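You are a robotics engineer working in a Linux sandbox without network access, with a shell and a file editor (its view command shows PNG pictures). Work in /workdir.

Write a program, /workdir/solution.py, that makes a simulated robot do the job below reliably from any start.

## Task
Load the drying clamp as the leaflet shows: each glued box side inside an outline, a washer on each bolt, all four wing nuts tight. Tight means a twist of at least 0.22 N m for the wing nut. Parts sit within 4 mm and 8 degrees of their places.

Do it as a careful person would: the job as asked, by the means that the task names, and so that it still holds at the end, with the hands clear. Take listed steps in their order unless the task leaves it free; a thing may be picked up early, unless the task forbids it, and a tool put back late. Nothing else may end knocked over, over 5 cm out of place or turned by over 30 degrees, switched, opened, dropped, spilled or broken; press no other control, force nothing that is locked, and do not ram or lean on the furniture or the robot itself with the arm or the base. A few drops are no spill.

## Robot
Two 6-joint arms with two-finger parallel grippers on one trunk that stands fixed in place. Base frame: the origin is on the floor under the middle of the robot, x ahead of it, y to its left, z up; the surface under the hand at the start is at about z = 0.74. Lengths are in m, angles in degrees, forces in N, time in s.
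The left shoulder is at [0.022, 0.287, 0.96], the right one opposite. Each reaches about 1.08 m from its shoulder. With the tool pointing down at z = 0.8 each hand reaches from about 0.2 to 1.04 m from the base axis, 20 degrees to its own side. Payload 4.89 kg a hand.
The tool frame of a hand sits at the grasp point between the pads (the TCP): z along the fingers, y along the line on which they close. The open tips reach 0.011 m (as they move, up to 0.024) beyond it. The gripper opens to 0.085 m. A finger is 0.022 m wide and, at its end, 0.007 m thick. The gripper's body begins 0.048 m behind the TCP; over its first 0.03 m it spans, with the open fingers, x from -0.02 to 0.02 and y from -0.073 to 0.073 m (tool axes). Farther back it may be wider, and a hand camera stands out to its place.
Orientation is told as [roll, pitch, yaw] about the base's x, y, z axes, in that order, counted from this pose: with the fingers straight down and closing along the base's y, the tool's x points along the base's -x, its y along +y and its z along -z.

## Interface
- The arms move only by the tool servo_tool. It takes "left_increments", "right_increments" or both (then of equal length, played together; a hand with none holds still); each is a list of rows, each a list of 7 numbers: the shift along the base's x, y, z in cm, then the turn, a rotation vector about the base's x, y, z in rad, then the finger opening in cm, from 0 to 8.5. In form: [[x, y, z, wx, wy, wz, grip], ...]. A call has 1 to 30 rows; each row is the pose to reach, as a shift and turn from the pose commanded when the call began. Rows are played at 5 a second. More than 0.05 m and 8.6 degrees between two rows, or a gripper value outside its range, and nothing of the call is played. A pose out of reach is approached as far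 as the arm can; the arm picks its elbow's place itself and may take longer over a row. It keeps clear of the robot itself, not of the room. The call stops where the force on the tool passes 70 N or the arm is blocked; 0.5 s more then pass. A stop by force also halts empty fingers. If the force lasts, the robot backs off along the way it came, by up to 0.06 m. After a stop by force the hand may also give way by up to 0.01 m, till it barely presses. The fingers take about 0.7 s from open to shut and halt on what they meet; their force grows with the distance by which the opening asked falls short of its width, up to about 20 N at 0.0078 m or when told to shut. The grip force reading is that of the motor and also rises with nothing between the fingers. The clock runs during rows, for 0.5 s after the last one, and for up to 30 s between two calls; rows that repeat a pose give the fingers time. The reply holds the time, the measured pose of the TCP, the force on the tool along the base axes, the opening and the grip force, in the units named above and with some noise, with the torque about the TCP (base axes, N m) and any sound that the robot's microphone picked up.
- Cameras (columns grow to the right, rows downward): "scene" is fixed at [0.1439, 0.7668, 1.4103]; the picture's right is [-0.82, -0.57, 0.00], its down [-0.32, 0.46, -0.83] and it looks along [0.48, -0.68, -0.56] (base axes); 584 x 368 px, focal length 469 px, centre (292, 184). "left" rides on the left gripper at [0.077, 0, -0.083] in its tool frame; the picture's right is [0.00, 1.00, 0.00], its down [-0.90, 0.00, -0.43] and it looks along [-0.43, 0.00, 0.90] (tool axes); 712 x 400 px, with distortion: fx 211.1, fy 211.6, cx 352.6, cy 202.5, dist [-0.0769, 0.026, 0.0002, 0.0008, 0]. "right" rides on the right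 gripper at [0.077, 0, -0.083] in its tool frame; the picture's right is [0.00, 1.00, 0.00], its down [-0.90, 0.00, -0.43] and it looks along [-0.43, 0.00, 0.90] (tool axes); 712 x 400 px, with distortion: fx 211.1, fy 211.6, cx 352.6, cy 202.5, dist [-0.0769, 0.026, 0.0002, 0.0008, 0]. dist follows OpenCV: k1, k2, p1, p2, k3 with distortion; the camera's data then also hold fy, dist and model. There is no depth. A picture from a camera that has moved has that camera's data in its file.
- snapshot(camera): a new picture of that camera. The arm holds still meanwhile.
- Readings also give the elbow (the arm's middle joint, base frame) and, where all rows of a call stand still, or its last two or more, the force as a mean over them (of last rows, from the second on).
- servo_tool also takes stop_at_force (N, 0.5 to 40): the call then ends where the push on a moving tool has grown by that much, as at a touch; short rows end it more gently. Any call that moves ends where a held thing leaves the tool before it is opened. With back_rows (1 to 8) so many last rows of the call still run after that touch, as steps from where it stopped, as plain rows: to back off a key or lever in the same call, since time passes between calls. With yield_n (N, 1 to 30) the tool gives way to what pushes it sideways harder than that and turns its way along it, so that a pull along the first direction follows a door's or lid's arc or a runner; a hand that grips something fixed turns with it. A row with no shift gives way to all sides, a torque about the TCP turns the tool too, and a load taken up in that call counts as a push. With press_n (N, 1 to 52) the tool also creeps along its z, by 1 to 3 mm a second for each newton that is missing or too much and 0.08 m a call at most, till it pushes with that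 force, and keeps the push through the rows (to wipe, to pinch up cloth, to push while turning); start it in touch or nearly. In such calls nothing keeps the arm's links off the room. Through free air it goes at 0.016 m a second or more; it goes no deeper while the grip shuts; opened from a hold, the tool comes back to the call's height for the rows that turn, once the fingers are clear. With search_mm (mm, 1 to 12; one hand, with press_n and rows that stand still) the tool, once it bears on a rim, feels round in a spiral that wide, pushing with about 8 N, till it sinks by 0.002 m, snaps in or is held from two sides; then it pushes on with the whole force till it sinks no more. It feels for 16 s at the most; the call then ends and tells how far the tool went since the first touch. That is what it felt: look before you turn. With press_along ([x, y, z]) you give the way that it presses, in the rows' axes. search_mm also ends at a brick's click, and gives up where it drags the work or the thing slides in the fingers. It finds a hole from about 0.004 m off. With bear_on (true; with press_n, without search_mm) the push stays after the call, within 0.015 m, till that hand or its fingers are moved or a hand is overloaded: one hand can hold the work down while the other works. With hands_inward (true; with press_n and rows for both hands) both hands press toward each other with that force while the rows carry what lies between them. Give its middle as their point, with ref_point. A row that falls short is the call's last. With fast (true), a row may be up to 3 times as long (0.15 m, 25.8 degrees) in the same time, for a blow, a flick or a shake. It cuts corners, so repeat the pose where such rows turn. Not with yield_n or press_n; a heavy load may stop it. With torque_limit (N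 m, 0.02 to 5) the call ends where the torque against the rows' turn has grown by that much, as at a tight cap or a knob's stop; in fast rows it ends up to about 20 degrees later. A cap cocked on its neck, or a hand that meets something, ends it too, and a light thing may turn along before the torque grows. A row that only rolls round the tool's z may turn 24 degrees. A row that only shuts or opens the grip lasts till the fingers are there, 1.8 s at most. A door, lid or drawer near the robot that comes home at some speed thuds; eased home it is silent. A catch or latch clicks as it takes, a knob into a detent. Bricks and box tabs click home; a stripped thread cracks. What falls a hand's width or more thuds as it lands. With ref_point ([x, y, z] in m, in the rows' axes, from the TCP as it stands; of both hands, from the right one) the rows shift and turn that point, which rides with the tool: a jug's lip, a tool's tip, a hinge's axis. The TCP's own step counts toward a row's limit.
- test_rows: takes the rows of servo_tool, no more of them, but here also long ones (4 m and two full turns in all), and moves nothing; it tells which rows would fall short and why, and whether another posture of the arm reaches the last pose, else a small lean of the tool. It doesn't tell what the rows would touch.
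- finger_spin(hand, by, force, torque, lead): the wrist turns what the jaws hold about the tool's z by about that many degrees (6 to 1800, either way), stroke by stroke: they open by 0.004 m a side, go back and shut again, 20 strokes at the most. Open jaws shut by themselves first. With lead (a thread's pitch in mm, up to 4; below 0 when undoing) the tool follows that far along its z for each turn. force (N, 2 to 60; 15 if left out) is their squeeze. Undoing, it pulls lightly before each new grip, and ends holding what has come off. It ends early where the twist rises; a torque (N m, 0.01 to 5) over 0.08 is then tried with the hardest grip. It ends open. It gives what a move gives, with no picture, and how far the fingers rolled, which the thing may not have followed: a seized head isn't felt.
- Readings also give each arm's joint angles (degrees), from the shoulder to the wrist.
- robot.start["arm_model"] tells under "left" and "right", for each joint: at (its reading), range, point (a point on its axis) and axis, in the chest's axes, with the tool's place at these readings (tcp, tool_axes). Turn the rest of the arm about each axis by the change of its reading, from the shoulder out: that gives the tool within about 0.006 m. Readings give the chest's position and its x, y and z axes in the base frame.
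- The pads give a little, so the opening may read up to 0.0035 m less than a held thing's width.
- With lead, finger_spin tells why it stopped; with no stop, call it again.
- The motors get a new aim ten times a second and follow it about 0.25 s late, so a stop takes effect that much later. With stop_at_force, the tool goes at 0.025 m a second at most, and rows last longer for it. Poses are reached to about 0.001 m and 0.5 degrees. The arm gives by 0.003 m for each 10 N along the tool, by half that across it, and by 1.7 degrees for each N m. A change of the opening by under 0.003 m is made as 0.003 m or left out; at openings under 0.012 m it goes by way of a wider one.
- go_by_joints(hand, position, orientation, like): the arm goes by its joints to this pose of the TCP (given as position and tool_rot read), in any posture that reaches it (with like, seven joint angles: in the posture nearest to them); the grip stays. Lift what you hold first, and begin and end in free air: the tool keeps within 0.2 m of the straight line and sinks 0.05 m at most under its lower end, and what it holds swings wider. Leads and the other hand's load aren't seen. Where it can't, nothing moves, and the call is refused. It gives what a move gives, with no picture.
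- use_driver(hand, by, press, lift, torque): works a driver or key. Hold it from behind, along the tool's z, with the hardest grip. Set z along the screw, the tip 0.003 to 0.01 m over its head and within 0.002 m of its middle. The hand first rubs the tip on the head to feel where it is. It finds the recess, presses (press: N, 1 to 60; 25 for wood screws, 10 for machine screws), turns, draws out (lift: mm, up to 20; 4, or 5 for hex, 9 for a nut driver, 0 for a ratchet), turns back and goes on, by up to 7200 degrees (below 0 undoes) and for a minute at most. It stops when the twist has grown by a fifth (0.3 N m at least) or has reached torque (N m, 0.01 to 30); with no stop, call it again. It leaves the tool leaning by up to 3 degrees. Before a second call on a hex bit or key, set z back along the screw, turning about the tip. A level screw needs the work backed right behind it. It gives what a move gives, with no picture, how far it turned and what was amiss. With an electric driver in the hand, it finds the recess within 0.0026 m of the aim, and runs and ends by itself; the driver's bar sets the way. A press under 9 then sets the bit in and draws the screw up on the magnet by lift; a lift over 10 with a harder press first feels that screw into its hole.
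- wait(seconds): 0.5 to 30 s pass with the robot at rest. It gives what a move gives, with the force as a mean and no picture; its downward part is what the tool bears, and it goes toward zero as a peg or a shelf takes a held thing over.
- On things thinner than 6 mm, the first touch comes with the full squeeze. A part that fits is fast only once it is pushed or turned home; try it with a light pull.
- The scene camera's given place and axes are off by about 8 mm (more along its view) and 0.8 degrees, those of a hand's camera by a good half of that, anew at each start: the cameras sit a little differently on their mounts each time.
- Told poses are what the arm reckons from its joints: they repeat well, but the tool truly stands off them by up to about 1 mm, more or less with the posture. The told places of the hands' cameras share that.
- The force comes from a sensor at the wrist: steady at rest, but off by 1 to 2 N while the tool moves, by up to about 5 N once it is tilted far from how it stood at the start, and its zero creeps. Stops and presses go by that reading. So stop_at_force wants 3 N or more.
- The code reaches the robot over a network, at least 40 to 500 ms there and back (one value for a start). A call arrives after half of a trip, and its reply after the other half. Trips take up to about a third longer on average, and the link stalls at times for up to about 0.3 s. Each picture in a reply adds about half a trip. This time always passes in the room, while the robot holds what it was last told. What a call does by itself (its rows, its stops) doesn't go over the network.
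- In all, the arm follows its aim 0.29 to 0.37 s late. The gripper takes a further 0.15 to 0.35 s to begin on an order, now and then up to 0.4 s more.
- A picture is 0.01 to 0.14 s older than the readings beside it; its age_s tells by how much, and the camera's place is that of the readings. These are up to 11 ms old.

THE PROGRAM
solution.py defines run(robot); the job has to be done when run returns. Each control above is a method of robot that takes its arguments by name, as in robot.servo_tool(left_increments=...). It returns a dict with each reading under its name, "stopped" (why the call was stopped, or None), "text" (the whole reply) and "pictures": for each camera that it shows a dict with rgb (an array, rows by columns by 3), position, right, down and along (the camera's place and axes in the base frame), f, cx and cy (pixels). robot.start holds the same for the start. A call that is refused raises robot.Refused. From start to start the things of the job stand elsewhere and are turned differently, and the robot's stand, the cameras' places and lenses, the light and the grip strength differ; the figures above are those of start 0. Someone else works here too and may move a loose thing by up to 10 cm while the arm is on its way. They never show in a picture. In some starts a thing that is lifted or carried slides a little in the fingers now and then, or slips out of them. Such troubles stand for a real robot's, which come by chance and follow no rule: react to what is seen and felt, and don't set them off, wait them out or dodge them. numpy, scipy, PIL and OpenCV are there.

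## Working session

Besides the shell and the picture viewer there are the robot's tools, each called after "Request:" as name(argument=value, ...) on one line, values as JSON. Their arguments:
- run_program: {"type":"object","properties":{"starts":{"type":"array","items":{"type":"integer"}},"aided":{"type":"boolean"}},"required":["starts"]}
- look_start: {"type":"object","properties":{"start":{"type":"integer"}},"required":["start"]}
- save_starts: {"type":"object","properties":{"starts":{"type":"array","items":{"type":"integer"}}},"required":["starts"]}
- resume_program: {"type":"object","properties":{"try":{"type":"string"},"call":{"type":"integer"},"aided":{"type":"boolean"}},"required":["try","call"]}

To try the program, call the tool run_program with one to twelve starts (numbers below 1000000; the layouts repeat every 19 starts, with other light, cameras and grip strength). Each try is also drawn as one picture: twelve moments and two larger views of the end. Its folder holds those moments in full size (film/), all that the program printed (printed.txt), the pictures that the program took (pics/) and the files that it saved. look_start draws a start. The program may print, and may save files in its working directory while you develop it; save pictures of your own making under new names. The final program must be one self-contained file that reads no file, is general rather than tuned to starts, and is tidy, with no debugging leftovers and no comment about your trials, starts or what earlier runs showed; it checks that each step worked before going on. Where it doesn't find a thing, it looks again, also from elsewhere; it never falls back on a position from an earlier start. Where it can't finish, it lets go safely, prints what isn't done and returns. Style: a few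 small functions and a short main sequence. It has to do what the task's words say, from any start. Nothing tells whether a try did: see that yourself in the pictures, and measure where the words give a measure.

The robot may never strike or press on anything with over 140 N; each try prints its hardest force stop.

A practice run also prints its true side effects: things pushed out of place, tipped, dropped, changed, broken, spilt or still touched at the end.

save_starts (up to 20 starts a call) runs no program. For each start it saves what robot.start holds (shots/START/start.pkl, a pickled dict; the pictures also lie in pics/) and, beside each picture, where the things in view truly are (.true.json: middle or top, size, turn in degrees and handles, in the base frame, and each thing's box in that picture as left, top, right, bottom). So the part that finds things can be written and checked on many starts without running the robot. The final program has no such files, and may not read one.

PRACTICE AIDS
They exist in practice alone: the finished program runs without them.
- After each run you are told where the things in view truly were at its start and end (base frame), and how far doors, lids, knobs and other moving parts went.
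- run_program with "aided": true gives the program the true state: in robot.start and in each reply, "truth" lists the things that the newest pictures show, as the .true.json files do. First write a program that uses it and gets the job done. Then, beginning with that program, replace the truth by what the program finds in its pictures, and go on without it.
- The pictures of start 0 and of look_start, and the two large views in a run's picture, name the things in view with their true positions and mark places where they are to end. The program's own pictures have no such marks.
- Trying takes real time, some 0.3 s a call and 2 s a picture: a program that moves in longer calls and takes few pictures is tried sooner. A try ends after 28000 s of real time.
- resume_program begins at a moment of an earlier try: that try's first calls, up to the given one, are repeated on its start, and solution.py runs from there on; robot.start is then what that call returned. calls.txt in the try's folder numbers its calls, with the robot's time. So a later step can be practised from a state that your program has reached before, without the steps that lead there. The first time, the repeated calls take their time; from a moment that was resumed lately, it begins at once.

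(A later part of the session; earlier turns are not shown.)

```bash
cd /workdir/dev; cat p1_head.py p2_arm.py rec.py build.sh
```

```text
"""Load the drying clamp: three layers of box sides and cauls, battens, washers and wing nuts.

Lengths are in metres and angles in radians; a pose is a 4 x 4 matrix in the robot's base frame.
"""
from collections import namedtuple
from copy import copy
from dataclasses import dataclass
from functools import lru_cache
from itertools import product

import cv2
import numpy as np
from scipy.ndimage import gaussian_filter1d, map_coordinates, maximum_filter1d
from scipy.optimize import least_squares
from scipy.spatial.transform import Rotation

DEG = np.pi / 180
TABLE = 0.740
TRANSIT = TABLE + 0.155  # a height of the TCP at which fingers and load pass over the bolts
DOWN = np.diag([-1.0, 1.0, -1.0, 1.0])  # the tool pointing straight down
FOREARM_BULK = 0.076  # how far the forearm's end stands out from its middle, with a margin
CAMERA_IN_TOOL = np.array([0.077, 0.0, -0.083])


class Failed(Exception):
    """The job can't go on; the message tells why."""


class Mishap(Failed):
    """A step went wrong in a way that a new look and a new try may mend."""


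# ---------------------------------------------------------------- poses

def shift(x=0.0, y=0.0, z=0.0):
    pose = np.eye(4)
    pose[:3, 3] = x, y, z
    return pose


def turn(x=0.0, y=0.0, z=0.0):
    pose = np.eye(4)
    pose[:3, :3] = Rotation.from_rotvec([x, y, z]).as_matrix()
    return pose


def nudge(six):
    return shift(*six[:3]) @ turn(*six[3:])


def level(x, y, z, yaw=0.0):
    return shift(x, y, z) @ turn(z=yaw)


def carry(pose, points):
    return np.asarray(points) @ pose[:3, :3].T + pose[:3, 3]


def heading(pose):
    return np.arctan2(pose[1, 0], pose[0, 0])


def slant(pose):
    """The angle by which a frame's z is off the vertical."""
    return np.arccos(min(1.0, abs(pose[2, 2])))


def rotation_between(a, b):
    return Rotation.from_matrix(b[:3, :3] @ a[:3, :3].T).as_rotvec()


def distance(a, b):
    return np.linalg.norm(a[:2, 3] - b[:2, 3])


def wrap(angle, period=2 * np.pi):
    return (angle + period / 2) % period - period / 2


def unit(vectors):
    return vectors / (np.linalg.norm(vectors, axis=-1, keepdims=True) + 1e-12)


def tip_reach(opening):
    """How far the finger tips stand beyond the TCP at this opening."""
    return np.sqrt(0.05715 ** 2 - (opening / 2 - 0.005) ** 2) - 0.0329


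# ---------------------------------------------------------------- moving an arm

Posture = namedtuple("Posture", "stretch pan roll room")


class Arm:
    """One arm with its gripper and hand camera."""

    def __init__(self, robot, side):
        self.robot, self.side = robot, side
        self.outward = 1 if side == "left" else -1
        self.mount = np.eye(4)  # the camera's true pose in its told frame
        self.clamp = None  # the clamp base's pose as this arm reckons it
        self.wall = np.inf  # how far out on this arm's side a wall stands
        self.held = None  # the part in the fingers, posed in the tool's frame
        self.taken_at = None  # the tool's pose when it took that part
        self.read(robot.start)
        self.aim = self.pose.copy()
        self.opening = min(self.width, 0.085)

    def read(self, reply):
        angles = reply[self.side + "_tool_rot"]
        self.pose = shift(*reply[self.side + "_position"])
        self.pose[:3, :3] = Rotation.from_euler("xyz", angles, degrees=True).as_matrix() @ DOWN[:3, :3]
        self.width = reply[self.side + "_width"]
        self.force = np.array(reply[self.side + "_ft_force"])
        self.torque = np.array(reply[self.side + "_ft_torque"])
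        return reply

    def posture(self, pose):
        """With the tool at this pose: the arm's stretch, its pan and last joint's angles, its room from the wall."""
        wrist = pose[:3, 3] - 0.242 * pose[:3, 2] - [0.06, 0.42 * self.outward, 0.96]
        pan = np.arctan2(wrist[1], wrist[0]) + self.outward * np.arcsin(min(1, 0.133 / np.hypot(*wrist[:2])))
        ahead, across = np.array([np.cos(pan), np.sin(pan), 0]), np.array([-np.sin(pan), np.cos(pan), 0])
        link = unit(np.cross(pose[:3, 2], across))
        wrist = wrist - 0.1 * link
        roll = np.arctan2(-link @ pose[:3, 1], -link @ pose[:3, 0])
        room = self.wall - 0.42 - self.outward * (wrist @ ahead) * ahead[1] - FOREARM_BULK
        return Posture(np.hypot(wrist @ ahead, wrist[2]), pan, roll, room)

    def reaches(self, pose):
        stretch, _, roll, room = self.posture(pose)
        return stretch < 0.81 and abs(roll) < 172 * DEG and room > 0

    def lean_and_yaw(self, pose):
        """An orientation as a lean and a yaw, the yaw counted as the wrist's range has it."""
        axis = np.cross([0, 0, -1], pose[:3, 2])
        lean = unit(axis) * np.arctan2(np.linalg.norm(axis), -pose[2, 2])
        _, pan, roll, _ = self.posture(pose)
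        yaw = heading(turn(*-lean) @ pose @ DOWN)
        return np.r_[lean[:2], pan + roll + wrap(yaw - pan - roll)]

    def play(self, poses, **options):
        """Sends poses as rows; returns why the call was stopped, or None."""
        rows = [[*(100 * (pose[:3, 3] - self.aim[:3, 3])), *rotation_between(self.aim, pose), 100 * self.opening]
                for pose in poses]
        try:
            reply = self.read(self.robot.servo_tool(**{self.side + "_increments": np.array(rows).tolist()}, **options))
        except self.robot.Refused as refusal:
            raise Mishap(f"a move of the {self.side} arm was refused: {refusal}") from refusal
        self.aim = poses[-1].copy()
        astray = (np.linalg.norm(self.pose[:3, 3] - self.aim[:3, 3]) > 0.0015
                  or np.linalg.norm(rotation_between(self.pose, self.aim)) > 0.5 * DEG)
        if astray or reply["stopped"] or "press_n" in options or "yield_n" in options:
            self.aim = self.pose.copy()
        return reply["stopped"]

    def go(self, goal, step=0.04, hold=0, **options):
        """Moves in a straight line; returns why it was stopped, or None."""
        start = np.r_[self.aim[:3, 3], self.lean_and_yaw(self.aim)]
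        way = np.r_[goal[:3, 3], self.lean_and_yaw(goal)] - start
        swing = np.linalg.norm(way[3:5]) + abs(way[5])
        count = int(max(np.linalg.norm(way[:3]) / step, swing / (8 * DEG))) + 1
        path = [start + way * k / count for k in range(1, count + 1)]
        path = [shift(*s[:3]) @ turn(s[3], s[4]) @ turn(z=s[5]) @ DOWN for s in path] + [goal] * hold
        for first in range(0, len(path), 21):
            stopped = self.play(path[first:first + 21], **options)
            if stopped:
                return stopped
        return None

    def move(self, goal, step=0.04, hold=0):
        """Moves through free air."""
        stopped = self.go(goal, step, hold)
        if stopped:
            raise Mishap(f"the {self.side} arm was stopped: {stopped}")

    def raised(self, pose):
        """The pose at the transit height or over it, drawn in toward the shoulder as far as the reach asks."""
        pose, pan = shift(z=max(0, TRANSIT - pose[2, 3])) @ pose, self.posture(pose).pan
        while self.posture(pose).stretch > 0.81 and pose[0, 3] > 0.5:
            pose = shift(-0.002 * np.cos(pan), -0.002 * np.sin(pan)) @ pose
        return pose

    def rise(self):
        """Goes up to the transit height, straight up as far as the arm reaches."""
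        lifts = np.arange(TRANSIT - self.aim[2, 3], 0.003, -0.005)
        straight = [lift for lift in lifts if self.posture(shift(z=lift) @ self.aim).stretch < 0.812]
        if straight:
            self.move(shift(z=straight[0]) @ self.aim, 0.016)
        if len(straight) < len(lifts):
            self.move(self.raised(self.aim))

    def travel(self, goal):
        """Goes up, and across to above the goal."""
        self.rise()
        self.move(self.raised(goal), hold=1)

    def park(self):
        self.travel(level(0.4, 0.42 * self.outward, 1.0) @ DOWN)

    def settle(self, goal):
        """Goes to a pose and takes up the joints' slack by the readings."""
        self.move(goal, 0.015, hold=1)
        for _ in range(2):
            trace('settle', _, distance(self.pose, goal) * 1e3, np.linalg.norm(rotation_between(self.pose, goal)) / DEG)
            if distance(self.pose, goal) < 0.0004 and np.linalg.norm(rotation_between(self.pose, goal)) < 0.35 * DEG:
                break
            self.aim = self.pose.copy()
            self.play([goal] * 2)

    def grip(self, opening):
        self.opening = opening
        self.play([self.aim] * 4)

    def holds(self):
        """Whether the opening is that of the part taken."""
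        return self.held is not None and abs(self.width - self.held.kind.width) < min(0.004, 0.6 * self.held.kind.width)

    def feel(self, goal, force=3.0, step=0.004):
        """Moves slowly until the goal or a touch; returns whether it touched."""
        stopped = self.go(goal, step, stop_at_force=force)
        if self.held and not self.holds():
            raise Mishap(f"the {self.held.kind.name} slipped out of the fingers")
        return stopped is not None

    def look(self):
        picture = self.robot.snapshot(camera=self.side)["pictures"][self.side]
        return View(picture, self.mount, self.pose, self.width, self.held)

    def within_reach(self, pose, pivot):
        """The pose, kept off the wall and swung back toward the shoulder about a point as far as the reach asks."""
        while self.posture(pose).room < 0.005:
            pose = shift(y=-0.005 * self.outward) @ pose
        pan = self.posture(pose).pan
        for angle in np.arange(0, 50, 2) * DEG:
            swung = shift(*pivot) @ turn(angle * np.sin(pan), -angle * np.cos(pan)) @ shift(*-pivot) @ pose
            swung[2, 3] = max(swung[2, 3], pose[2, 3])
            if self.posture(swung).stretch < 0.8:
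                break
        roll = self.posture(swung).roll
        return swung @ turn(z=roll - np.clip(roll, -168 * DEG, 168 * DEG))

    def look_at(self, point, yaw, height):
        """A picture with the point clear of the fingers; to see past a load, from higher up and farther back."""
        slope, height = (0.11, height + 0.1) if self.held else (-0.16, height)
        ahead = CAMERA_IN_TOOL[0] + slope * (height - CAMERA_IN_TOOL[2] - point[2])
        self.rise()
        self.move(self.within_reach(level(*point[:2], height, yaw) @ shift(ahead) @ DOWN, np.array(point)), hold=2)
        return self.look()




import pickle as _pk, sys
_log = []
_tag = ['']
_look = Arm.look
def _rec(self):
    r = self.robot.snapshot(camera=self.side)
    pic = r['pictures'][self.side]
    d = {k: v for k, v in pic.items() if k != 'rgb'}
    d['png'] = cv2.imencode('.png', np.ascontiguousarray(pic['rgb']))[1]
    with open('views.pkl', 'ab') as f:
        _pk.dump(dict(pic=d, side=self.side, mount=self.mount, tool=self.pose, width=self.width, tag=_tag[0] or sys._getframe(1).f_code.co_name + '<' + sys._getframe(2).f_code.co_name, truth=r.get('truth'), clamp=self.clamp, held=(self.held.kind.name, self.held.kind is LYING_NUT, self.held.pose) if self.held else None), f)
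    _log.append(1)
    v = View(pic, self.mount, self.pose, self.width, self.held); v.n = len(_log) - 1
    return v
Arm.look = _rec
def show(a, tag):
    e = Rotation.from_matrix((a.pose @ DOWN)[:3, :3]).as_euler('xyz', degrees=True)
    print(tag, a.pose[:3, 3].round(4), e.round(1), 'w', a.width, 'f', a.force, 't', a.torque)
def tool(x, y, z, yaw=0, pitch=0): return level(x, y, z, yaw*DEG) @ turn(y=pitch*DEG) @ DOWN
def six(d): return np.round(np.asarray(d)*np.r_[[1e3]*3, [1/DEG]*3], 1).tolist()
_print = print
def print(*a, quiet=False, name='log.txt'):
    with open(name, 'a') as f: _print(*a, file=f)
    if not quiet: _print(*[str(x)[:70] for x in a])
def note(*a, name='log.txt'): print('#%d' % len(_log), *[np.round(x, 3).tolist() if isinstance(x, (float, np.ndarray)) else x for x in a], quiet=True, name=name)
def trace(*a): note(*a, name='trace.txt')
_calls = [0]
_init = Job.__init__
class _Counted:
    def __init__(self, robot): self._r = robot
    def __getattr__(self, k):
        v = getattr(self._r, k)
        if k in ('servo_tool', 'snapshot', 'wait', 'finger_spin', 'test_rows', 'go_by_joints'):
            def f(*a, **kw):
                _calls[0] += 1
                r = v(*a, **kw)
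                if r.get('stopped') and 'as much as was asked' not in r['stopped'] and 'torque grew' not in r['stopped']: print('   [call %d stopped: %s]' % (_calls[0], r['stopped'][:110]), quiet=True)
                snd = [l for l in r.get('text', '').split('\n') if 'sound' in l.lower()]
                if snd: print('   [call %d %s]' % (_calls[0], snd), quiet=True)
                return r
            return f
        return v
def _init2(self, robot): _init(self, _Counted(robot))
Job.__init__ = _init2
_KINDS = dict(LEAFLET=LEAFLET, BASE=BASE, BOARD=BOARD, CAUL=CAUL, SIDE=SIDE, BATTEN=BATTEN, WASHER=WASHER, NUT=NUT, LYING_NUT=LYING_NUT)
def _enc(p): return [k for k, v in _KINDS.items() if v is p.kind][0], p.pose.tolist(), float(p.support)
def save(job):
    print('--- saved at call', _calls[0], 'stack', len(job.stack), len(job.nuts), quiet=True)
    with open('state_%d.py' % _calls[0], 'w') as f:
        f.write('\nSTATE = ' + repr(dict(arms=[(a.mount.tolist(), a.clamp.tolist(), min(9., float(a.wall))) for a in job.arms], boards=[_enc(p) for p in [job.leaflet] + job.boards], loose=[_enc(p) for p in job.loose], stack=[_enc(p) for p in job.stack], nuts={k: _enc(p) for k, p in job.nuts.items()}, calls=_calls[0])) + '\n')
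def restore(robot):
    job = Job(robot)
    for a, (m, c, w) in zip(job.arms, STATE['arms']): a.mount, a.clamp, a.wall = np.array(m), np.array(c), w
    for k in ('boards', 'loose', 'stack'): setattr(job, k, [Part(_KINDS[n], np.array(p), s) for n, p, s in STATE[k]])
    job.leaflet = job.boards.pop(0)
    _calls[0] = STATE['calls']
    job.nuts = {k: Part(_KINDS[n], np.array(p), s) for k, (n, p, s) in STATE.get('nuts', {}).items()}
    job.busy = job.arms[0]
    return job

_run = run
def run(robot):
    import traceback
    try: _run(robot)
    except Exception:
        print(traceback.format_exc(), quiet=True); _print('CRASH', traceback.format_exc()[-300:])
#!/bin/bash
# usage: build.sh [extra files appended]
cd /workdir/dev; cat p[0-9a]_*.py > core.py; cat core.py "$@" > ../solution.py; python3 -m py_compile ../solution.py
```

```bash
cd /workdir/dev; cat p3_shapes.py p4_view.py p5_calib.py
```

```text
# ---------------------------------------------------------------- shapes

STEP, DARK_LINE, BRIGHT_LINE = 0, 1, -1


def rectangle(half_x, half_y, x=0.0, y=0.0):
    return np.array([[1, 1], [-1, 1], [-1, -1], [1, -1]]) * [half_x, half_y] + [x, y]


def circle(radius, x=0.0, y=0.0):
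    angles = np.arange(16) * np.pi / 8
    return 1.01 * radius * np.c_[np.cos(angles), np.sin(angles)] + [x, y]


def edge_samples(start, end, face_a, face_b, spacing, look=STEP, rounded=False):
    """Rows of: a point on the edge, its direction, the two faces' normals, its look, its roundness."""
    count = max(1, round(np.linalg.norm(end - start) / spacing))
    return [[*(start + (end - start) * (k + 0.5) / count), *unit(end - start), *face_a, *face_b, look, rounded]
            for k in range(count)]


class Prism:
    """A convex, anticlockwise outline drawn out from z = low to z = high, with lines or holes in its top face."""

    def __init__(self, outline, low, high, pose=np.eye(4), marks=()):
        outline = np.asarray(outline)
        sides = np.roll(outline, -1, 0) - outline
        normals = np.vstack([unit(np.c_[sides[:, 1], -sides[:, 0], 0 * sides[:, 0]]), [0, 0, 1], [0, 0, -1]])
        self.bottom, self.top = (carry(pose, np.c_[outline, np.full(len(outline), z)]) for z in (low, high))
        self.marks = [(carry(pose, np.c_[mark, np.full(len(mark), high)]), look) for mark, look in marks]
        self.normals = normals @ pose[:3, :3].T
        self.offsets = (self.normals * np.vstack([self.top, self.top[0], self.bottom[0]])).sum(1)

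    def moved(self, pose):
        prism = copy(self)
        prism.bottom, prism.top = carry(pose, self.bottom), carry(pose, self.top)
        prism.marks = [(carry(pose, corners), look) for corners, look in self.marks]
        prism.normals = self.normals @ pose[:3, :3].T
        prism.offsets = self.offsets + prism.normals @ pose[:3, 3]
        return prism

    def edges(self, spacing):
        rows, (*walls, up, down) = [], self.normals
        for k, wall in enumerate(walls):
            after = (k + 1) % len(walls)
            rows += edge_samples(self.top[k], self.top[after], wall, up, spacing)
            rows += edge_samples(self.bottom[k], self.bottom[after], wall, down, spacing)
            rows += edge_samples(self.bottom[k], self.top[k], wall, walls[k - 1], spacing,
                                 rounded=wall @ walls[k - 1] > 0.9)
        for corners, look in self.marks:
            for start, end in zip(corners, np.roll(corners, -1, 0)):
                rows += edge_samples(start, end, up, up, spacing, look)
        return rows

    def gap(self, points):
        """About how far points lie outside; below zero inside."""
        return (points @ self.normals.T - self.offsets).max(-1)

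    def hides(self, eye, points, margin):
        """Which of the points the prism, grown by the margin, hides from the eye."""
        rate = (points - eye) @ self.normals.T + 1e-12
        crossing = (self.offsets + margin - self.normals @ eye) / rate
        enter = np.where(rate < 0, crossing, 0).max(1)
        return enter < np.minimum(np.where(rate > 0, crossing, 1).min(1), 1)


class Shape:
    """A rigid thing made of prisms, with samples along its edges."""

    def __init__(self, prisms, spacing):
        self.prisms = prisms
        self.samples = np.array([row for prism in prisms for row in prism.edges(spacing)])
        self.points = self.samples[:, :3]

    def gap(self, points):
        return np.min([prism.gap(points) for prism in self.prisms], 0)

    def hides(self, eye, points, margin):
        return np.any([prism.hides(eye, points, margin) for prism in self.prisms], 0)

    def seen_from(self, eye):
        """The edge samples that an eye sees, both in the shape's own frame."""
        rays = unit(eye - self.points)
        a, b = ((rays * self.samples[:, k:k + 3]).sum(1) > 0 for k in (6, 9))
        samples = self.samples[np.where(self.samples[:, 13] > 0, a ^ b, a | b)]
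        return samples[~self.hides(eye, samples[:, :3], -0.0003)]


@lru_cache(None)
def gripper_shape(millimetres):
    """The gripper with its camera at an opening, in the tool's frame."""
    half, tip = millimetres / 2000, tip_reach(millimetres / 1000)
    sideways = turn(*np.full(3, 2 * np.pi / 3 / np.sqrt(3)))  # outlines in y and z, drawn out along x
    outlines = [
        ([(half, tip - 0.04), (half + 0.0075, tip - 0.04), (half + 0.0075, tip), (half, tip)], 0.011),
        ([(half + 0.004, tip - 0.05), (half + 0.017, tip - 0.05), (half + 0.013, tip - 0.022),
          (half + 0.004, tip - 0.015)], 0.011),
        ([(0.006, -0.085), (0.055 + half / 2.5, -0.085), (0.056 + half / 2.5, -0.055), (half + 0.030, tip - 0.046),
          (half + 0.002, tip - 0.037)], 0.020)]
    prisms = [Prism(outline, -width, width, turn(z=angle) @ sideways)
              for outline, width in outlines for angle in (0, np.pi)]
    prisms += [Prism(circle(0.04), -0.30, -0.062), Prism(rectangle(0.03, 0.016, 0.07), -0.13, -0.072)]
    return Shape(prisms, 0.01)


BASE_HEIGHT, BOLT_LENGTH = 0.014, 0.084
SIDE_HEIGHT, CAUL_HEIGHT, BATTEN_HEIGHT, WASHER_HEIGHT = 0.012, 0.006, 0.018, 0.002
BOLTS = rectangle(0.048, 0.051)
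OUTLINES = [rectangle(0.026, 0.037, x) for x in (0.048, -0.048)]
WING = np.array([(6.7, 1.7), (16.2, 7.2), (19.4, 14.1), (18.0, 20.7), (12.0, 20.8), (5.4, 9.2)]) / 1000
LAID_DOWN = shift(0, 0.0141, 0.0075) @ turn(z=-np.pi / 2) @ turn(y=np.pi / 2)  # a nut's frame in a lying nut's


def nut_shape(pose):
    wings = [Prism(WING, -0.0018, 0.0018, pose @ turn(z=angle) @ turn(x=np.pi / 2)) for angle in (np.pi / 2, -np.pi / 2)]
    return Shape([Prism(circle(0.0077), 0, 0.010, pose, [(circle(0.004), STEP)])] + wings, 0.002)


# The base's frame lies in its top face. Every other frame lies in the underside, x the way that the fingers close.
BASE_SHAPE = Shape([Prism(rectangle(0.0897, 0.0697), -BASE_HEIGHT, 0, marks=[(line, BRIGHT_LINE) for line in OUTLINES])]
                   + [Prism(circle(0.0039, *bolt), 0, BOLT_LENGTH) for bolt in BOLTS], 0.007)
LEAFLET_SHAPE = Shape([Prism(rectangle(0.15, 0.235, 0.15), -0.03, 0, turn(y=-60 * DEG))], 0.015)
BOARD_SHAPE = Shape([Prism(rectangle(0.160, 0.140), 0, 0.006)], 0.015)
SIDE_SHAPE = Shape([Prism(rectangle(0.024, 0.035), 0, SIDE_HEIGHT)], 0.004)
CAUL_SHAPE = Shape([Prism(rectangle(0.078, 0.064), 0, CAUL_HEIGHT, marks=[(line, DARK_LINE) for line in OUTLINES]
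                          + [(circle(0.0047, *bolt), STEP) for bolt in BOLTS]),
                    Prism(rectangle(0.006, 0.030), CAUL_HEIGHT, 0.016)], 0.006)
BATTEN_SHAPE = Shape([Prism(rectangle(0.013, 0.066), 0, BATTEN_HEIGHT,
                            marks=[(circle(0.0047, 0, y), STEP) for y in (0.051, -0.051)])], 0.005)
WASHER_SHAPE = Shape([Prism(circle(0.012), 0, WASHER_HEIGHT, marks=[(circle(0.0042), STEP)])], 0.002)
RAIL_SHAPE = Shape([Prism(rectangle(0.004, 0.022), -0.008, 0)], 0.002)
NUT_SHAPE, LYING_NUT_SHAPE = nut_shape(np.eye(4)), nut_shape(LAID_DOWN)


# ---------------------------------------------------------------- fitting shapes to pictures

class View:
    """A hand camera's picture, with the hand's pose and opening when it was taken."""

    def __init__(self, picture, mount, tool, opening, held):
        axes = np.column_stack([picture["right"], picture["down"], picture["along"]])
        self.told = shift(*picture["position"])
        self.told[:3, :3] = Rotation.from_matrix(axes).as_matrix()
        self.camera, self.tool = self.told @ mount, tool
        self.screens = [(held.kind.shape, tool @ held.pose)] if held else []
        self.gripper = gripper_shape(round(1000 * min(opening, 0.085)))
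        self.focal = np.array([picture["f"], picture.get("fy", picture["f"])])
        self.centre = np.array([picture["cx"], picture["cy"]])
        self.lens = picture.get("dist", np.zeros(5))
        self.rgb = np.asarray(picture["rgb"], np.float32)
        self.tones = self.rgb @ np.float32([[1 / 3, 1.5, 0.6], [1 / 3, -1.5, 0.6], [1 / 3, 0, -1.2]])

    def project(self, points, camera=None):
        local = carry(np.linalg.inv(self.camera if camera is None else camera), points)
        x, y = np.moveaxis(local[..., :2] / np.maximum(local[..., 2:], 1e-3), -1, 0)
        k1, k2, p1, p2, k3 = self.lens
        square = x * x + y * y
        radial = 1 + square * (k1 + square * (k2 + square * k3))
        return np.stack([x * radial + 2 * p1 * x * y + p2 * (square + 2 * x * x),
                         y * radial + 2 * p2 * x * y + p1 * (square + 2 * y * y)], -1) * self.focal + self.centre

    def shows(self, points):
        """Which points are in the picture, not behind the fingers or what they hold."""
        pixels = self.project(points)
        inside = np.all((pixels > 4) & (pixels < np.array(self.rgb.shape[1::-1]) - 5), -1)
        inside &= unit(points - self.camera[:3, 3]) @ self.camera[:3, 2] > 0.45
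        to_tool = np.linalg.inv(self.tool)
        eye, local = carry(to_tool, self.camera[:3, 3]), carry(to_tool, points[inside])
        inside[inside] = ~np.any([prism.hides(eye, local, 0.0008) for prism in self.gripper.prisms[:-1]], 0)
        for shape, pose in self.screens:
            to_shape = np.linalg.inv(pose)
            inside &= ~shape.hides(carry(to_shape, self.camera[:3, 3]), carry(to_shape, points), 0.001)
        return inside

    def colour(self, points):
        """The median colour at those of the points that show, or None."""
        pixels = self.project(points[self.shows(points)]).round().astype(int)
        return np.median(self.rgb[pixels[:, 1], pixels[:, 0]], 0) if len(pixels) else None


class Probe:
    """How strongly a picture shows each edge of a shape, at offsets across the edge's expected place."""

    def __init__(self, view, shape, pose, reach):
        samples = shape.seen_from(carry(np.linalg.inv(pose), view.camera[:3, 3]))
        self.expected = len(samples)
        samples = samples[view.shows(carry(pose, samples[:, :3]))]
        self.view, self.points, look = view, samples[:, :3], samples[:, 12:13]
        self.pixels = view.project(carry(pose, self.points))
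        along = unit(view.project(carry(pose, self.points + 1e-4 * samples[:, 3:6])) - self.pixels)
        self.across = along[:, ::-1] * [1, -1]
        self.slopes = np.stack([self.offsets(pose @ nudge(step)) / 1e-4 for step in 1e-4 * np.eye(6)], 1)

        self.reach, steps = reach, np.arange(-reach - 3, reach + 3.1, 0.5)
        grid = (self.pixels[:, None, None] + steps[:, None, None] * self.across[:, None, None]
                + np.array([-1.2, 0, 1.2])[:, None] * along[:, None, None])
        profile = np.stack([map_coordinates(view.tones[..., k], [grid[..., 1], grid[..., 0]], order=1, mode="nearest")
                            for k in range(3)], -1).mean(2)
        step = np.linalg.norm(gaussian_filter1d(profile, 1.5, axis=1, order=1), axis=2) * 2
        line = np.maximum(look * gaussian_filter1d(profile[..., 0], 2.0, axis=1, order=2), 0) * 8
        self.contrast = np.where(look == STEP, step, line)[:, 6:-6]
        floor = 3 + 0.04 * gaussian_filter1d(profile[..., 0], 4, axis=1)[:, 6:-6]
        self.strength = self.contrast ** 2 / (self.contrast ** 2 + floor ** 2)
        self.strength *= (self.contrast / (maximum_filter1d(self.contrast, 7, axis=1) + 1e-6)) ** 2

    def offsets(self, pose, camera=None):
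        return ((self.view.project(carry(pose, self.points), camera) - self.pixels) * self.across).sum(1)

    def peaks(self):
        """Each edge's offset in pixels, and how far it can be trusted."""
        rows, last = np.arange(len(self.points)), self.contrast.shape[1] - 1
        best = (self.contrast * np.exp(-np.linspace(-0.8, 0.8, last + 1) ** 2)).argmax(1).clip(1, last - 1)
        before, at, after = (self.contrast[rows, best + k] for k in (-1, 0, 1))
        fraction = 0.5 * (before - after) / np.minimum(before - 2 * at + after, -1e-6)
        return (best + fraction.clip(-1.5, 1.5)) / 2 - self.reach, self.strength[rows, best] * (abs(fraction) < 1.5)


@dataclass
class Fit:
    pose: np.ndarray
    support: float  # the share of the edges in view that the pictures bear out
    in_view: float  # the share of the shape's edges that are in view
    latest: float  # the support in the last picture alone


def departure(guess, pose):
    local = np.linalg.inv(guess) @ pose
    return np.r_[local[:3, 3], Rotation.from_matrix(local[:3, :3]).as_rotvec()]


def search_pose(probes, pose, spread):
    """The pose near this one under which the probed edges are strongest, by ever closer random tries."""
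    random = np.random.default_rng(0)
    slopes = np.vstack([probe.slopes for probe in probes])
    strength, reach = np.vstack([probe.strength for probe in probes]), probes[0].reach
    rows, tries = np.arange(len(slopes)), random.normal(size=(1500, 6)) * spread
    for blur in (3.0, 2.2, 1.5, 1.0, 0.7):
        columns = (2 * (tries @ slopes.T + reach)).round().astype(int).clip(0, 4 * reach)
        score = gaussian_filter1d(strength, blur, axis=1)[rows, columns].mean(1)
        best = tries[np.argsort(0.003 * ((tries / spread) ** 2).sum(1) - score)[:40]]
        pairs = random.integers(40, size=(3, 600))
        tries = np.vstack([best, best[pairs[0] // 2] + 0.6 * (best[pairs[1]] - best[pairs[2]])])
    return pose @ nudge(best[0])


def fit_shape(shape, guess, views, spread):
    """Fits a shape's pose to pictures; spread tells how far off the guess may be, in the shape's axes."""
    pose, spread = guess, np.asarray(spread)
    for reach in (14, 2, 2, 2):
        probes = [Probe(view, shape, pose, reach) for view in views]
        if sum(len(probe.points) for probe in probes) < 12:
            return Fit(guess, 0.0, 0.0, 0.0)
        if reach > 2:
            pose = search_pose(probes, pose, spread)
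            continue
        offsets, trust = np.hstack([probe.peaks() for probe in probes])
        slopes, change = np.vstack([probe.slopes for probe in probes]), np.zeros(6)
        for _ in range(5):
            weights = 2 * trust / (1 + ((offsets - slopes @ change) / 0.5) ** 2)
            change = np.linalg.solve(slopes.T * weights @ slopes + np.diag(spread ** -2.0),
                                     slopes.T @ (weights * offsets) - departure(guess, pose) / spread ** 2)
        pose = pose @ nudge(change)
    support = trust * np.exp(-(offsets - slopes @ change) ** 2 / 1.5)
    latest = support[len(support) - len(probes[-1].points):]
    return Fit(pose, support.mean(), len(support) / sum(probe.expected for probe in probes), latest.sum() / max(1, len(latest)))


def fit_mount(views, guesses, top):
    """The camera's true place on its mount and the base's pose, from pictures of the base and its felt top."""
    base = level(*np.median([guess[:2, 3] for guess in guesses], 0), top, heading(guesses[0]))
    guesses = [guess @ turn(z=np.pi * (guess[:3, 0] @ base[:3, 0] < 0)) for guess in guesses]
    probes = [Probe(view, BASE_SHAPE, guess, 2) for view, guess in zip(views, guesses)]
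    peaks = [probe.peaks() for probe in probes]

    def misfit(x):
        pose, mount = base @ nudge(x[6:]), nudge(x[:6])
        return np.hstack([(probe.offsets(pose, probe.view.told @ mount) - offsets) * np.sqrt(trust)
                          for probe, (offsets, trust) in zip(probes, peaks)])

    x = np.zeros(12)
    for scale in (10, 1, 0.5, 0.3, 0.3, 0.3):
        weights = 1 / np.sqrt(1 + (misfit(x) / scale) ** 2)
        x = least_squares(lambda x: np.r_[weights * misfit(x), x[8] / 1e-5, x[9:11] / 0.001], x, x_scale=1e-3).x
    return nudge(x[:6]), base @ nudge(x[6:])
```

```bash
cd /workdir/dev; cat p6_find.py p7_scene.py
```

```text
# ---------------------------------------------------------------- finding parts

class Plan:
    """Pictures laid out on level planes, as maps of how strong the edges of each of eight directions are."""

    def __init__(self, views, corner, far_corner, cell, taken):
        self.views, self.cell, self.layers = views, cell, {}
        self.border = int(0.22 / cell)
        self.grid = np.stack(np.meshgrid(*(np.arange(a, b, cell) for a, b in zip(corner, far_corner)), [TABLE + 0.015],
                                         indexing="ij"), -1)[:, :, 0]
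        self.free = np.all([np.ones(self.grid.shape[:2])] + [~part.covers(self.grid, 0.004) for part in taken], 0)
        self.weights = []
        for view in views:
            rays = view.camera[:3, 3] - self.grid[::4, ::4]
            shown = view.shows(self.grid[::4, ::4].reshape(-1, 3)).reshape(rays.shape[:2])
            weight = cv2.erode(np.uint8(shown), np.ones((3, 3))) * (rays[..., 2] / (rays ** 2).sum(-1)) ** 2
            self.weights.append(cv2.resize(np.float32(weight), self.grid.shape[1::-1]))

    def layer(self, z):
        z = round(z / 0.003)
        if z not in self.layers:
            total = 0
            for view, weight in zip(self.views, self.weights):
                pixels = np.float32(view.project(np.dstack([self.grid[..., :2], np.full(weight.shape, 0.003 * z)])))
                total = total + weight * edge_maps(cv2.remap(view.tones, pixels, None, cv2.INTER_LINEAR))
            self.layers[z] = np.pad(total * self.free / (sum(self.weights) + 1), [(0, 0)] + 2 * [(self.border, self.border)])
        return self.layers[z]

    def match(self, shape, rest, yaws, count):
        """The places where the shape's upper edges fit best, resting so and turned by one of the yaws."""
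        samples = shape.seen_from(carry(np.linalg.inv(rest), rest[:3, 3] + [0, 0, 0.5]))
        rows, columns = self.grid.shape[:2]
        scores = np.zeros((len(yaws), rows, columns), np.float32)
        for score, yaw in zip(scores, yaws):
            pose = turn(z=yaw) @ rest
            points, ways = carry(pose, samples[:, :3]), samples[:, 3:6] @ pose[:3, :3].T
            directions = (np.arctan2(ways[:, 1], ways[:, 0]) / np.pi * 8).round().astype(int) % 8
            for direction in set(directions):
                total, group = np.zeros_like(score), points[directions == direction]
                for (i, j), z in zip((group[:, :2] / self.cell).round().astype(int) + self.border, group[:, 2]):
                    total += self.layer(z)[direction, i:i + rows, j:j + columns]
                score += np.sqrt(np.maximum(total, 0) * len(group))
        best = scores.max(0) / len(samples)
        likely = (best > 0.2) & self.free
        if np.ptp(shape.points, axis=0).max() < 0.05:  # unlike a straight rim, a small part has edges of all directions
            edges = self.layer(points[:, 2].mean())[:, self.border:-self.border, self.border:-self.border]
            best *= np.min([cv2.GaussianBlur(np.maximum(map_, 0), None, 0.008 / self.cell) for map_ in edges], 0) ** 0.3
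        i, j = np.nonzero((best == cv2.dilate(best, np.ones((11, 11)))) & likely)
        peaks = sorted(zip(best[i, j], i, j), reverse=True)[:count]
        return [(score, level(*self.grid[i, j, :2], 0, yaws[scores[:, i, j].argmax()]) @ rest) for score, i, j in peaks]


def edge_maps(tones):
    """For eight directions, how clearly a sharp edge runs that way at or beside each pixel."""
    fine, coarse = (cv2.GaussianBlur(tones, None, blur) for blur in (0.7, 2.5))
    dx, dy, wide_dx, wide_dy = (cv2.Sobel(image, -1, *order) / 8 for image in (fine, coarse) for order in ((0, 1), (1, 0)))
    sharp = np.maximum(1 - np.sqrt((wide_dx ** 2 + wide_dy ** 2).sum(2) / ((dx ** 2 + dy ** 2).sum(2) + 1e-3)), 0) ** 2
    xx, xy, yy = (cv2.GaussianBlur((a * b).sum(2) * sharp, None, 0.7) for a, b in ((dx, dx), (dx, dy), (dy, dy)))
    floor = xx + yy + (1.0 + 0.012 * coarse[..., 0]) ** 2
    maps = []
    for angle in np.arange(8) * np.pi / 4:
        agreement = np.maximum((yy - xx) * np.float32(np.cos(angle)) - xy * np.float32(2 * np.sin(angle)), 0) / floor
        maps.append(agreement ** 2)
    maps = np.array(maps)
    return maps - 0.5 * np.roll(maps, 4, 0)


@dataclass(eq=False)
class Kind:
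    """A kind of thing: how it is told in pictures, and how it is held."""
    name: str
    shape: Shape
    support: float = 0.0  # the least support with which a fit counts as found
    yaws: int = 1  # how many yaws in a half turn the search tries
    cell: float = 0.002  # the grain of the search
    width: float = 0.0  # between the pads
    tips: float = 0.0  # the finger tips' height above the underside
    shifts: tuple = (0,)  # millimetres by which the grip may lie off the middle
    pitches: tuple = (0, 6, -6, 12, -12, 18, -18, 25, -25)
    brown: bool = False

    def rests(self, floor):
        """The poses in which it may rest on a surface."""
        if self is WASHER:
            return [shift(z=floor + 0.008), shift(z=floor)]
        if self is LYING_NUT:
            return [turn(z=yaw) @ rest for yaw in (0, np.pi)
                    for rest in (shift(z=floor), shift(z=floor - 0.003) @ turn(x=27 * DEG))]
        return [shift(z=floor + (BASE_HEIGHT if self.name == BASE.name else 0))]

    def spread(self):
        """How far a searched pose may be off."""
        return np.array([0.002, 0.002, 0.002, *{NUT: [0.08] * 3, LYING_NUT: [0.12] * 3, WASHER: [0.03, 0.03, 1e-4],
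                                                BOARD: [0.002, 0.002, 0.02]}.get(self, [0.06, 0.06, 0.04])])


BASE = Kind("clamp base", BASE_SHAPE, 0.38, 60, 0.002)
LEAFLET = Kind("leaflet", LEAFLET_SHAPE)
BOARD = Kind("board", BOARD_SHAPE, 0.42, 90, 0.003)
CAUL = Kind("caul", CAUL_SHAPE, 0.5, 60, 0.002, 0.012, 0.008, (0, 10, -10))
SIDE = Kind("box side", SIDE_SHAPE, 0.55, 24, 0.0016, 0.048, 0.002, (0, 10, -10, 20, -20), brown=True)
BATTEN = Kind("batten", BATTEN_SHAPE, 0.58, 60, 0.0016, 0.026, 0.004, (0, 12, -12, 24, -24), brown=True)
WASHER = Kind("washer", WASHER_SHAPE, 0.52, 1, 0.0012, 0.024, -0.001)
NUT = Kind("wing nut", NUT_SHAPE, 0.42, 12, 0.0012, 0.004, 0.0105, pitches=(0, 14, -14, 26, -26))
LYING_NUT = Kind("wing nut", LYING_NUT_SHAPE, 0.42, 12, 0.0012, 0.0388, 0.003, (0, 3, -3, 6, -6), (0, 5, -5, 14, -14, 20, -20, 27, -27, 35, -35))


@dataclass(eq=False)
class Part:
    kind: Kind
    pose: np.ndarray
    support: float = 1.0

    def middle(self):
        return carry(self.pose, self.kind.shape.points.mean(0))

    def top(self):
        return self.pose[2, 3] + self.kind.shape.prisms[0].top[0, 2]

    def covers(self, points, margin=0.0):
        """Whether points lie over or under the part."""
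        local = (points - self.middle())[..., :2] @ self.pose[:2, :2]
        return np.all(abs(local) < np.ptp(self.kind.shape.points[:, :2], axis=0) / 2 + margin, -1)


def looks_right(part, views):
    """Card and wood have to be brown: a printed outline has their shape, but not their colour."""
    if not part.kind.brown:
        return True
    top = part.kind.shape.prisms[0].top
    colours = [view.colour(carry(part.pose, 0.4 * top + 0.6 * top.mean(0))) for view in views]
    colours = [colour[0] / (colour[2] + 1) for colour in colours if colour is not None]
    return bool(colours) and np.median(colours) > 1.5


def guesses(plan, kind, floors):
    """The likeliest poses of a kind of part, up to three at each spot."""
    yaws = np.arange(kind.yaws) * np.pi / kind.yaws
    matches = [match for floor in floors for rest in kind.rests(floor) for match in plan.match(kind.shape, rest, yaws, 20)]
    parts = []
    for _, pose in sorted(matches, key=lambda match: -match[0]):
        guess = Part(kind, pose)
        near = sum(np.linalg.norm(guess.middle() - part.middle()) < 0.015 for part in parts)
        if near < 3 and looks_right(guess, plan.views):
            parts.append(guess)
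    return parts[:30]


def detect(kinds, views, low, high, floors, taken=()):
    """The parts of these kinds that the pictures show between two corners, the clearest first."""
    plan, fits, found = Plan(views, low, high, kinds[0].cell, taken), [], []
    for kind in kinds:
        for guess in guesses(plan, kind, floors):
            fit = fit_shape(kind.shape, guess.pose, views, kind.spread())
            if fit.support > kind.support and fit.in_view > 0.6 / len(views):
                fits.append(Part(kind, fit.pose, fit.support))
    for part in sorted(fits, key=lambda part: -part.support):
        if not any(other.covers(part.middle(), 0.008) for other in found):
            found.append(part)
    return found


# ---------------------------------------------------------------- keeping track of the table

ANY_NUT = (NUT, LYING_NUT)
PARTS_LIST = {(CAUL,): 3, (BATTEN,): 2, (SIDE,): 6, (WASHER,): 4, ANY_NUT: 4}
SURVEY_SPOTS = [(-0.24, 0.30), (-0.15, 0.16), (-0.06, 0.34), (0.03, 0.18), (0.12, 0.32)]  # from the clamp, outward
ON_TABLE = np.array([0.002, 0.002, 1e-5, 1e-5, 1e-5, 0.02])  # how far the clamp's pose may be off
CALIBRATION_VIEWS = [(-135, 0.05), (-45, -0.05), (45, 0.05), (135, -0.05)]  # yaw, and how far the base is off centre


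class Job:
    """The two arms and what is known of the things on the table."""

    def __init__(self, robot):
        self.arms = [Arm(robot, "left"), Arm(robot, "right")]
        self.leaflet, self.boards, self.loose = None, [], []
        self.stack = []  # the parts loaded so far, posed in the base's frame
        self.nuts = {}  # likewise the nuts that are known to be on their bolts, by the bolt's number
        self.misses = []  # the spots at which a pick has failed
        self.surveys = 0
        self.busy, self.wanted = None, None  # the arm at work, and the kinds of part it went for last

    def take_turn(self, arm):
        """Gets the other arm out of the way."""
        for other in self.arms:
            if other is not arm and (other.pose[0, 3] > 0.41 or other.pose[1, 3] * other.outward < 0.4):
                other.park()
        self.busy = arm
        return arm

    def nearer_arm(self, point):
        return self.arms[int(point[1] < self.arms[0].clamp[1, 3] - 0.03)]

    def table(self, arm):
        """The table's height as the arm's camera sees it."""
        return arm.clamp[2, 3] - BASE_HEIGHT

    def loaded(self):
        return self.stack + list(self.nuts.values())

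    def lacks(self, kinds):
        """Whether a part of these kinds is not accounted for."""
        return sum(part.kind in kinds for part in self.loose + self.loaded()) < PARTS_LIST[kinds]

    def clamp_kind(self):
        """The base with all that is loaded on it, as one thing."""
        prisms = [prism.moved(part.pose) for part in self.loaded() for prism in part.kind.shape.prisms]
        return Kind(BASE.name, Shape(BASE_SHAPE.prisms + prisms, 0.007), 0.33, 60, 0.002)

    def obstacles(self, arm):
        loaded = [Part(part.kind, arm.clamp @ part.pose) for part in self.loaded()]
        return [self.leaflet, Part(BASE, arm.clamp)] + self.boards + self.loose + loaded


def find_clamp(job, arm):
    """The clamp's rough pose, from high above."""
    kind = job.clamp_kind()
    for x, y in ((0.72, -0.03), (0.60, 0.08), (0.82, -0.12), (0.82, 0.10), (0.58, -0.15)):
        view = arm.look_at([x, y, TABLE], 0, 1.0)
        found = detect([kind], [view], (x - 0.2, y - 0.25), (x + 0.2, y + 0.25), TABLE + np.array([-0.008, 0, 0.008]))
        if found:
            return found[0].pose
    raise Mishap("the clamp's base was not found")


def circle_clamp(arm, pose):
    """Pictures of the clamp from four sides."""
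    pan = arm.posture(level(*pose[:3, 3]) @ DOWN).pan
    return [arm.look_at(carry(level(*pose[:3, 3], pan + yaw * DEG), [0, aside, 0]), pan + yaw * DEG, TRANSIT)
            for yaw, aside in CALIBRATION_VIEWS]


def touch_base(arm, pose):
    """The height of the base's top, felt with shut fingers."""
    pan = arm.posture(level(*pose[:3, 3]) @ DOWN).pan
    tool = level(*pose[:2, 3], TABLE + BASE_HEIGHT + tip_reach(0), pan + wrap(heading(pose) - pan, np.pi / 2)) @ DOWN
    arm.opening = 0.0
    arm.travel(tool)
    touched = arm.feel(shift(z=0.008) @ tool, 6) or arm.feel(shift(z=-0.008) @ tool, step=0.002)
    top = arm.pose[2, 3] - tip_reach(0)
    arm.rise()
    arm.opening = 0.085
    if not touched or top > TABLE + BASE_HEIGHT + 0.007:
        raise Mishap("the clamp's base was not felt where it was seen")
    return top


def calibrate(job, arm):
    """Measures the base and, by it, how the arm's camera sits on its mount."""
    rough = find_clamp(job, job.take_turn(arm))
    views, guesses = [], []
    for view in circle_clamp(arm, rough):
        found = detect([BASE], [view], rough[:2, 3] - 0.04, rough[:2, 3] + 0.04, TABLE + np.array([-0.008, 0, 0.008]))
        if found:
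            views.append(view)
            guesses.append(found[0].pose)
    if len(views) < 3:
        raise Mishap("the clamp's base was not seen from enough sides")
    top = touch_base(arm, fit_mount(views, guesses, TABLE + BASE_HEIGHT)[1])
    mount, base = fit_mount(views, guesses, top)
    for view in views:
        view.camera = view.told @ mount
    if fit_shape(BASE_SHAPE, base, views, ON_TABLE / 4).support < 0.45:
        raise Mishap("the pictures of the clamp's base disagree")
    other = job.arms[0].clamp
    arm.mount, arm.clamp = mount, base @ turn(z=np.pi * (other is not None and other[:3, 0] @ base[:3, 0] < 0))
    note('calibrated', arm.side, six(departure(np.eye(4), mount)), arm.clamp[:3, 3], heading(arm.clamp) / DEG, len(views))


def relocate_clamp(job, arm):
    """Measures the clamp anew after it has been moved."""
    rough = find_clamp(job, arm)
    rough = level(*rough[:2, 3], arm.clamp[2, 3], heading(arm.clamp) + wrap(heading(rough) - heading(arm.clamp), np.pi))
    fit = fit_shape(job.clamp_kind().shape, rough, circle_clamp(arm, rough), 2 * ON_TABLE)
    note('relocated', fit.support, six(departure(arm.clamp, fit.pose)))
    if fit.support < 0.33:
        raise Mishap("the clamp was not seen clearly")
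    change = fit.pose @ np.linalg.inv(arm.clamp)
    for each in [each for each in job.arms if distance(each.clamp, arm.clamp) < 0.007]:
        each.clamp = change @ each.clamp


def clamp_has_moved(job, arm, view, tolerance=0.0018):
    """Whether a picture shows the clamp elsewhere than it was; if so, it is measured anew."""
    fit = fit_shape(job.clamp_kind().shape, arm.clamp, [view], ON_TABLE)
    note('clamp', fit.support, fit.in_view, six(departure(arm.clamp, fit.pose))[:2], six(departure(arm.clamp, fit.pose))[5])
    change = np.linalg.norm(carry(fit.pose, BASE_SHAPE.points) - carry(arm.clamp, BASE_SHAPE.points), axis=1).max()
    moved = (fit.in_view > 0.08 and fit.support < 0.25) or change * fit.in_view > tolerance
    if moved:
        relocate_clamp(job, arm)
    return moved


def rail_direction(washer, views):
    """The washer's pose, turned so that the fingers close across the rail under it."""
    poses = [washer @ turn(z=angle) for angle in np.arange(0, 180, 7.5) * DEG]
    return max(poses, key=lambda pose: sum(Probe(view, RAIL_SHAPE, pose, 2).peaks()[1].sum() for view in views))


def pale_begins(views, start, end, across):
    """The point on the way from start to end at which the table gives way to something pale."""
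    points, tones = np.linspace(start, end, 80), []
    for point in points:
        colours = [view.colour(np.linspace(point - across, point + across, 40)) for view in views]
        tones.append(np.median([colour.min() for colour in colours if colour is not None] or tones[-1:] or 0))
    return points[gaussian_filter1d(tones, 1.5, order=1).argmax()]


def survey(job, arm, sorts=tuple(PARTS_LIST)):
    """Looks over an arm's half of the table for these sorts of part; each time from slightly other spots."""
    job.take_turn(arm).opening = 0.085
    job.surveys += 1
    aside = 0.04 * np.array([np.cos(2.4 * job.surveys), np.sin(2.4 * job.surveys), 0])
    centre, table = arm.clamp[:3, 3] - [0, 0, BASE_HEIGHT], job.table(arm)
    views = [arm.look_at(centre + aside + [x, y * arm.outward, 0], 0, TRANSIT + 0.02) for x, y in SURVEY_SPOTS]
    if job.leaflet is None:
        job.leaflet = Part(LEAFLET, shift(*pale_begins(views, centre + [0.06, 0, 0], centre + [0.3, 0, 0], [0, 0.1, 0])))
    if arm.side == "right" and arm.wall == np.inf:
        arm.wall = -pale_begins(views, centre - [0, 0.44, 0], centre - [0, 0.76, 0], [0.25, 0, 0])[1]
        note('wall', arm.wall, job.leaflet.pose[:3, 3])
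    for view in views:
        view.screens.append((LEAFLET_SHAPE, job.leaflet.pose))
    low, high = np.sort(centre[:2] + np.array([[-0.38, -0.08], [0.30, 0.58]]) * [1, arm.outward], 0)
    if not any(job.nearer_arm(board.middle()) is arm for board in job.boards):
        job.boards += detect([BOARD], views, low, high, [table], [Part(BASE, arm.clamp)])[:1]
    for kinds in sorts:
        job.loose = [part for part in job.loose if part.kind not in kinds or job.nearer_arm(part.middle()) is not arm]
        for part in detect(kinds, views, low, high, [table, table + 0.006], job.loose + [Part(BASE, arm.clamp)]):
            if part.kind is WASHER:
                part.pose = rail_direction(part.pose, views)
            job.loose.append(part)
            note('found', part.kind.name, part.pose[:3, 3], round(heading(part.pose) / DEG), round(slant(part.pose) / DEG), part.support, part.kind is LYING_NUT)


def look_on_clamp(job, arm, kinds):
    """Looks for parts that have come to lie on the clamp without being counted as loaded."""
    views = circle_clamp(job.take_turn(arm), arm.clamp)
    if clamp_has_moved(job, arm, views[-1], 0.0035):
        views = circle_clamp(arm, arm.clamp)
    floors = sorted({0.0} | {round(part.top(), 3) for part in job.stack})[-3:] + [BOLT_LENGTH]
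    centre = arm.clamp[:2, 3]
    for part in detect(kinds, views, centre - 0.12, centre + 0.12, arm.clamp[2, 3] + np.array(floors), job.loose):
        middle = carry(np.linalg.inv(arm.clamp), part.middle())
        known = [other.middle() for other in job.stack if other.kind is part.kind]
        if kinds is ANY_NUT:
            known = [[*bolt, middle[2]] for bolt in BOLTS]
        note('on clamp', part.kind.name, middle * 1e3, part.support)
        if all(np.linalg.norm(middle - point) > 0.009 for point in known):
            job.loose.append(part)


def look_for_missing(job):
    """Finds the parts that an arm went for last, looking farther afield as long as one is missing."""
    arm, other = sorted(job.arms, key=lambda arm: arm is not job.busy)
    survey(job, arm, [job.wanted])
    if job.lacks(job.wanted):
        look_on_clamp(job, arm, job.wanted)
    if job.lacks(job.wanted):
        survey(job, other, [job.wanted])
```

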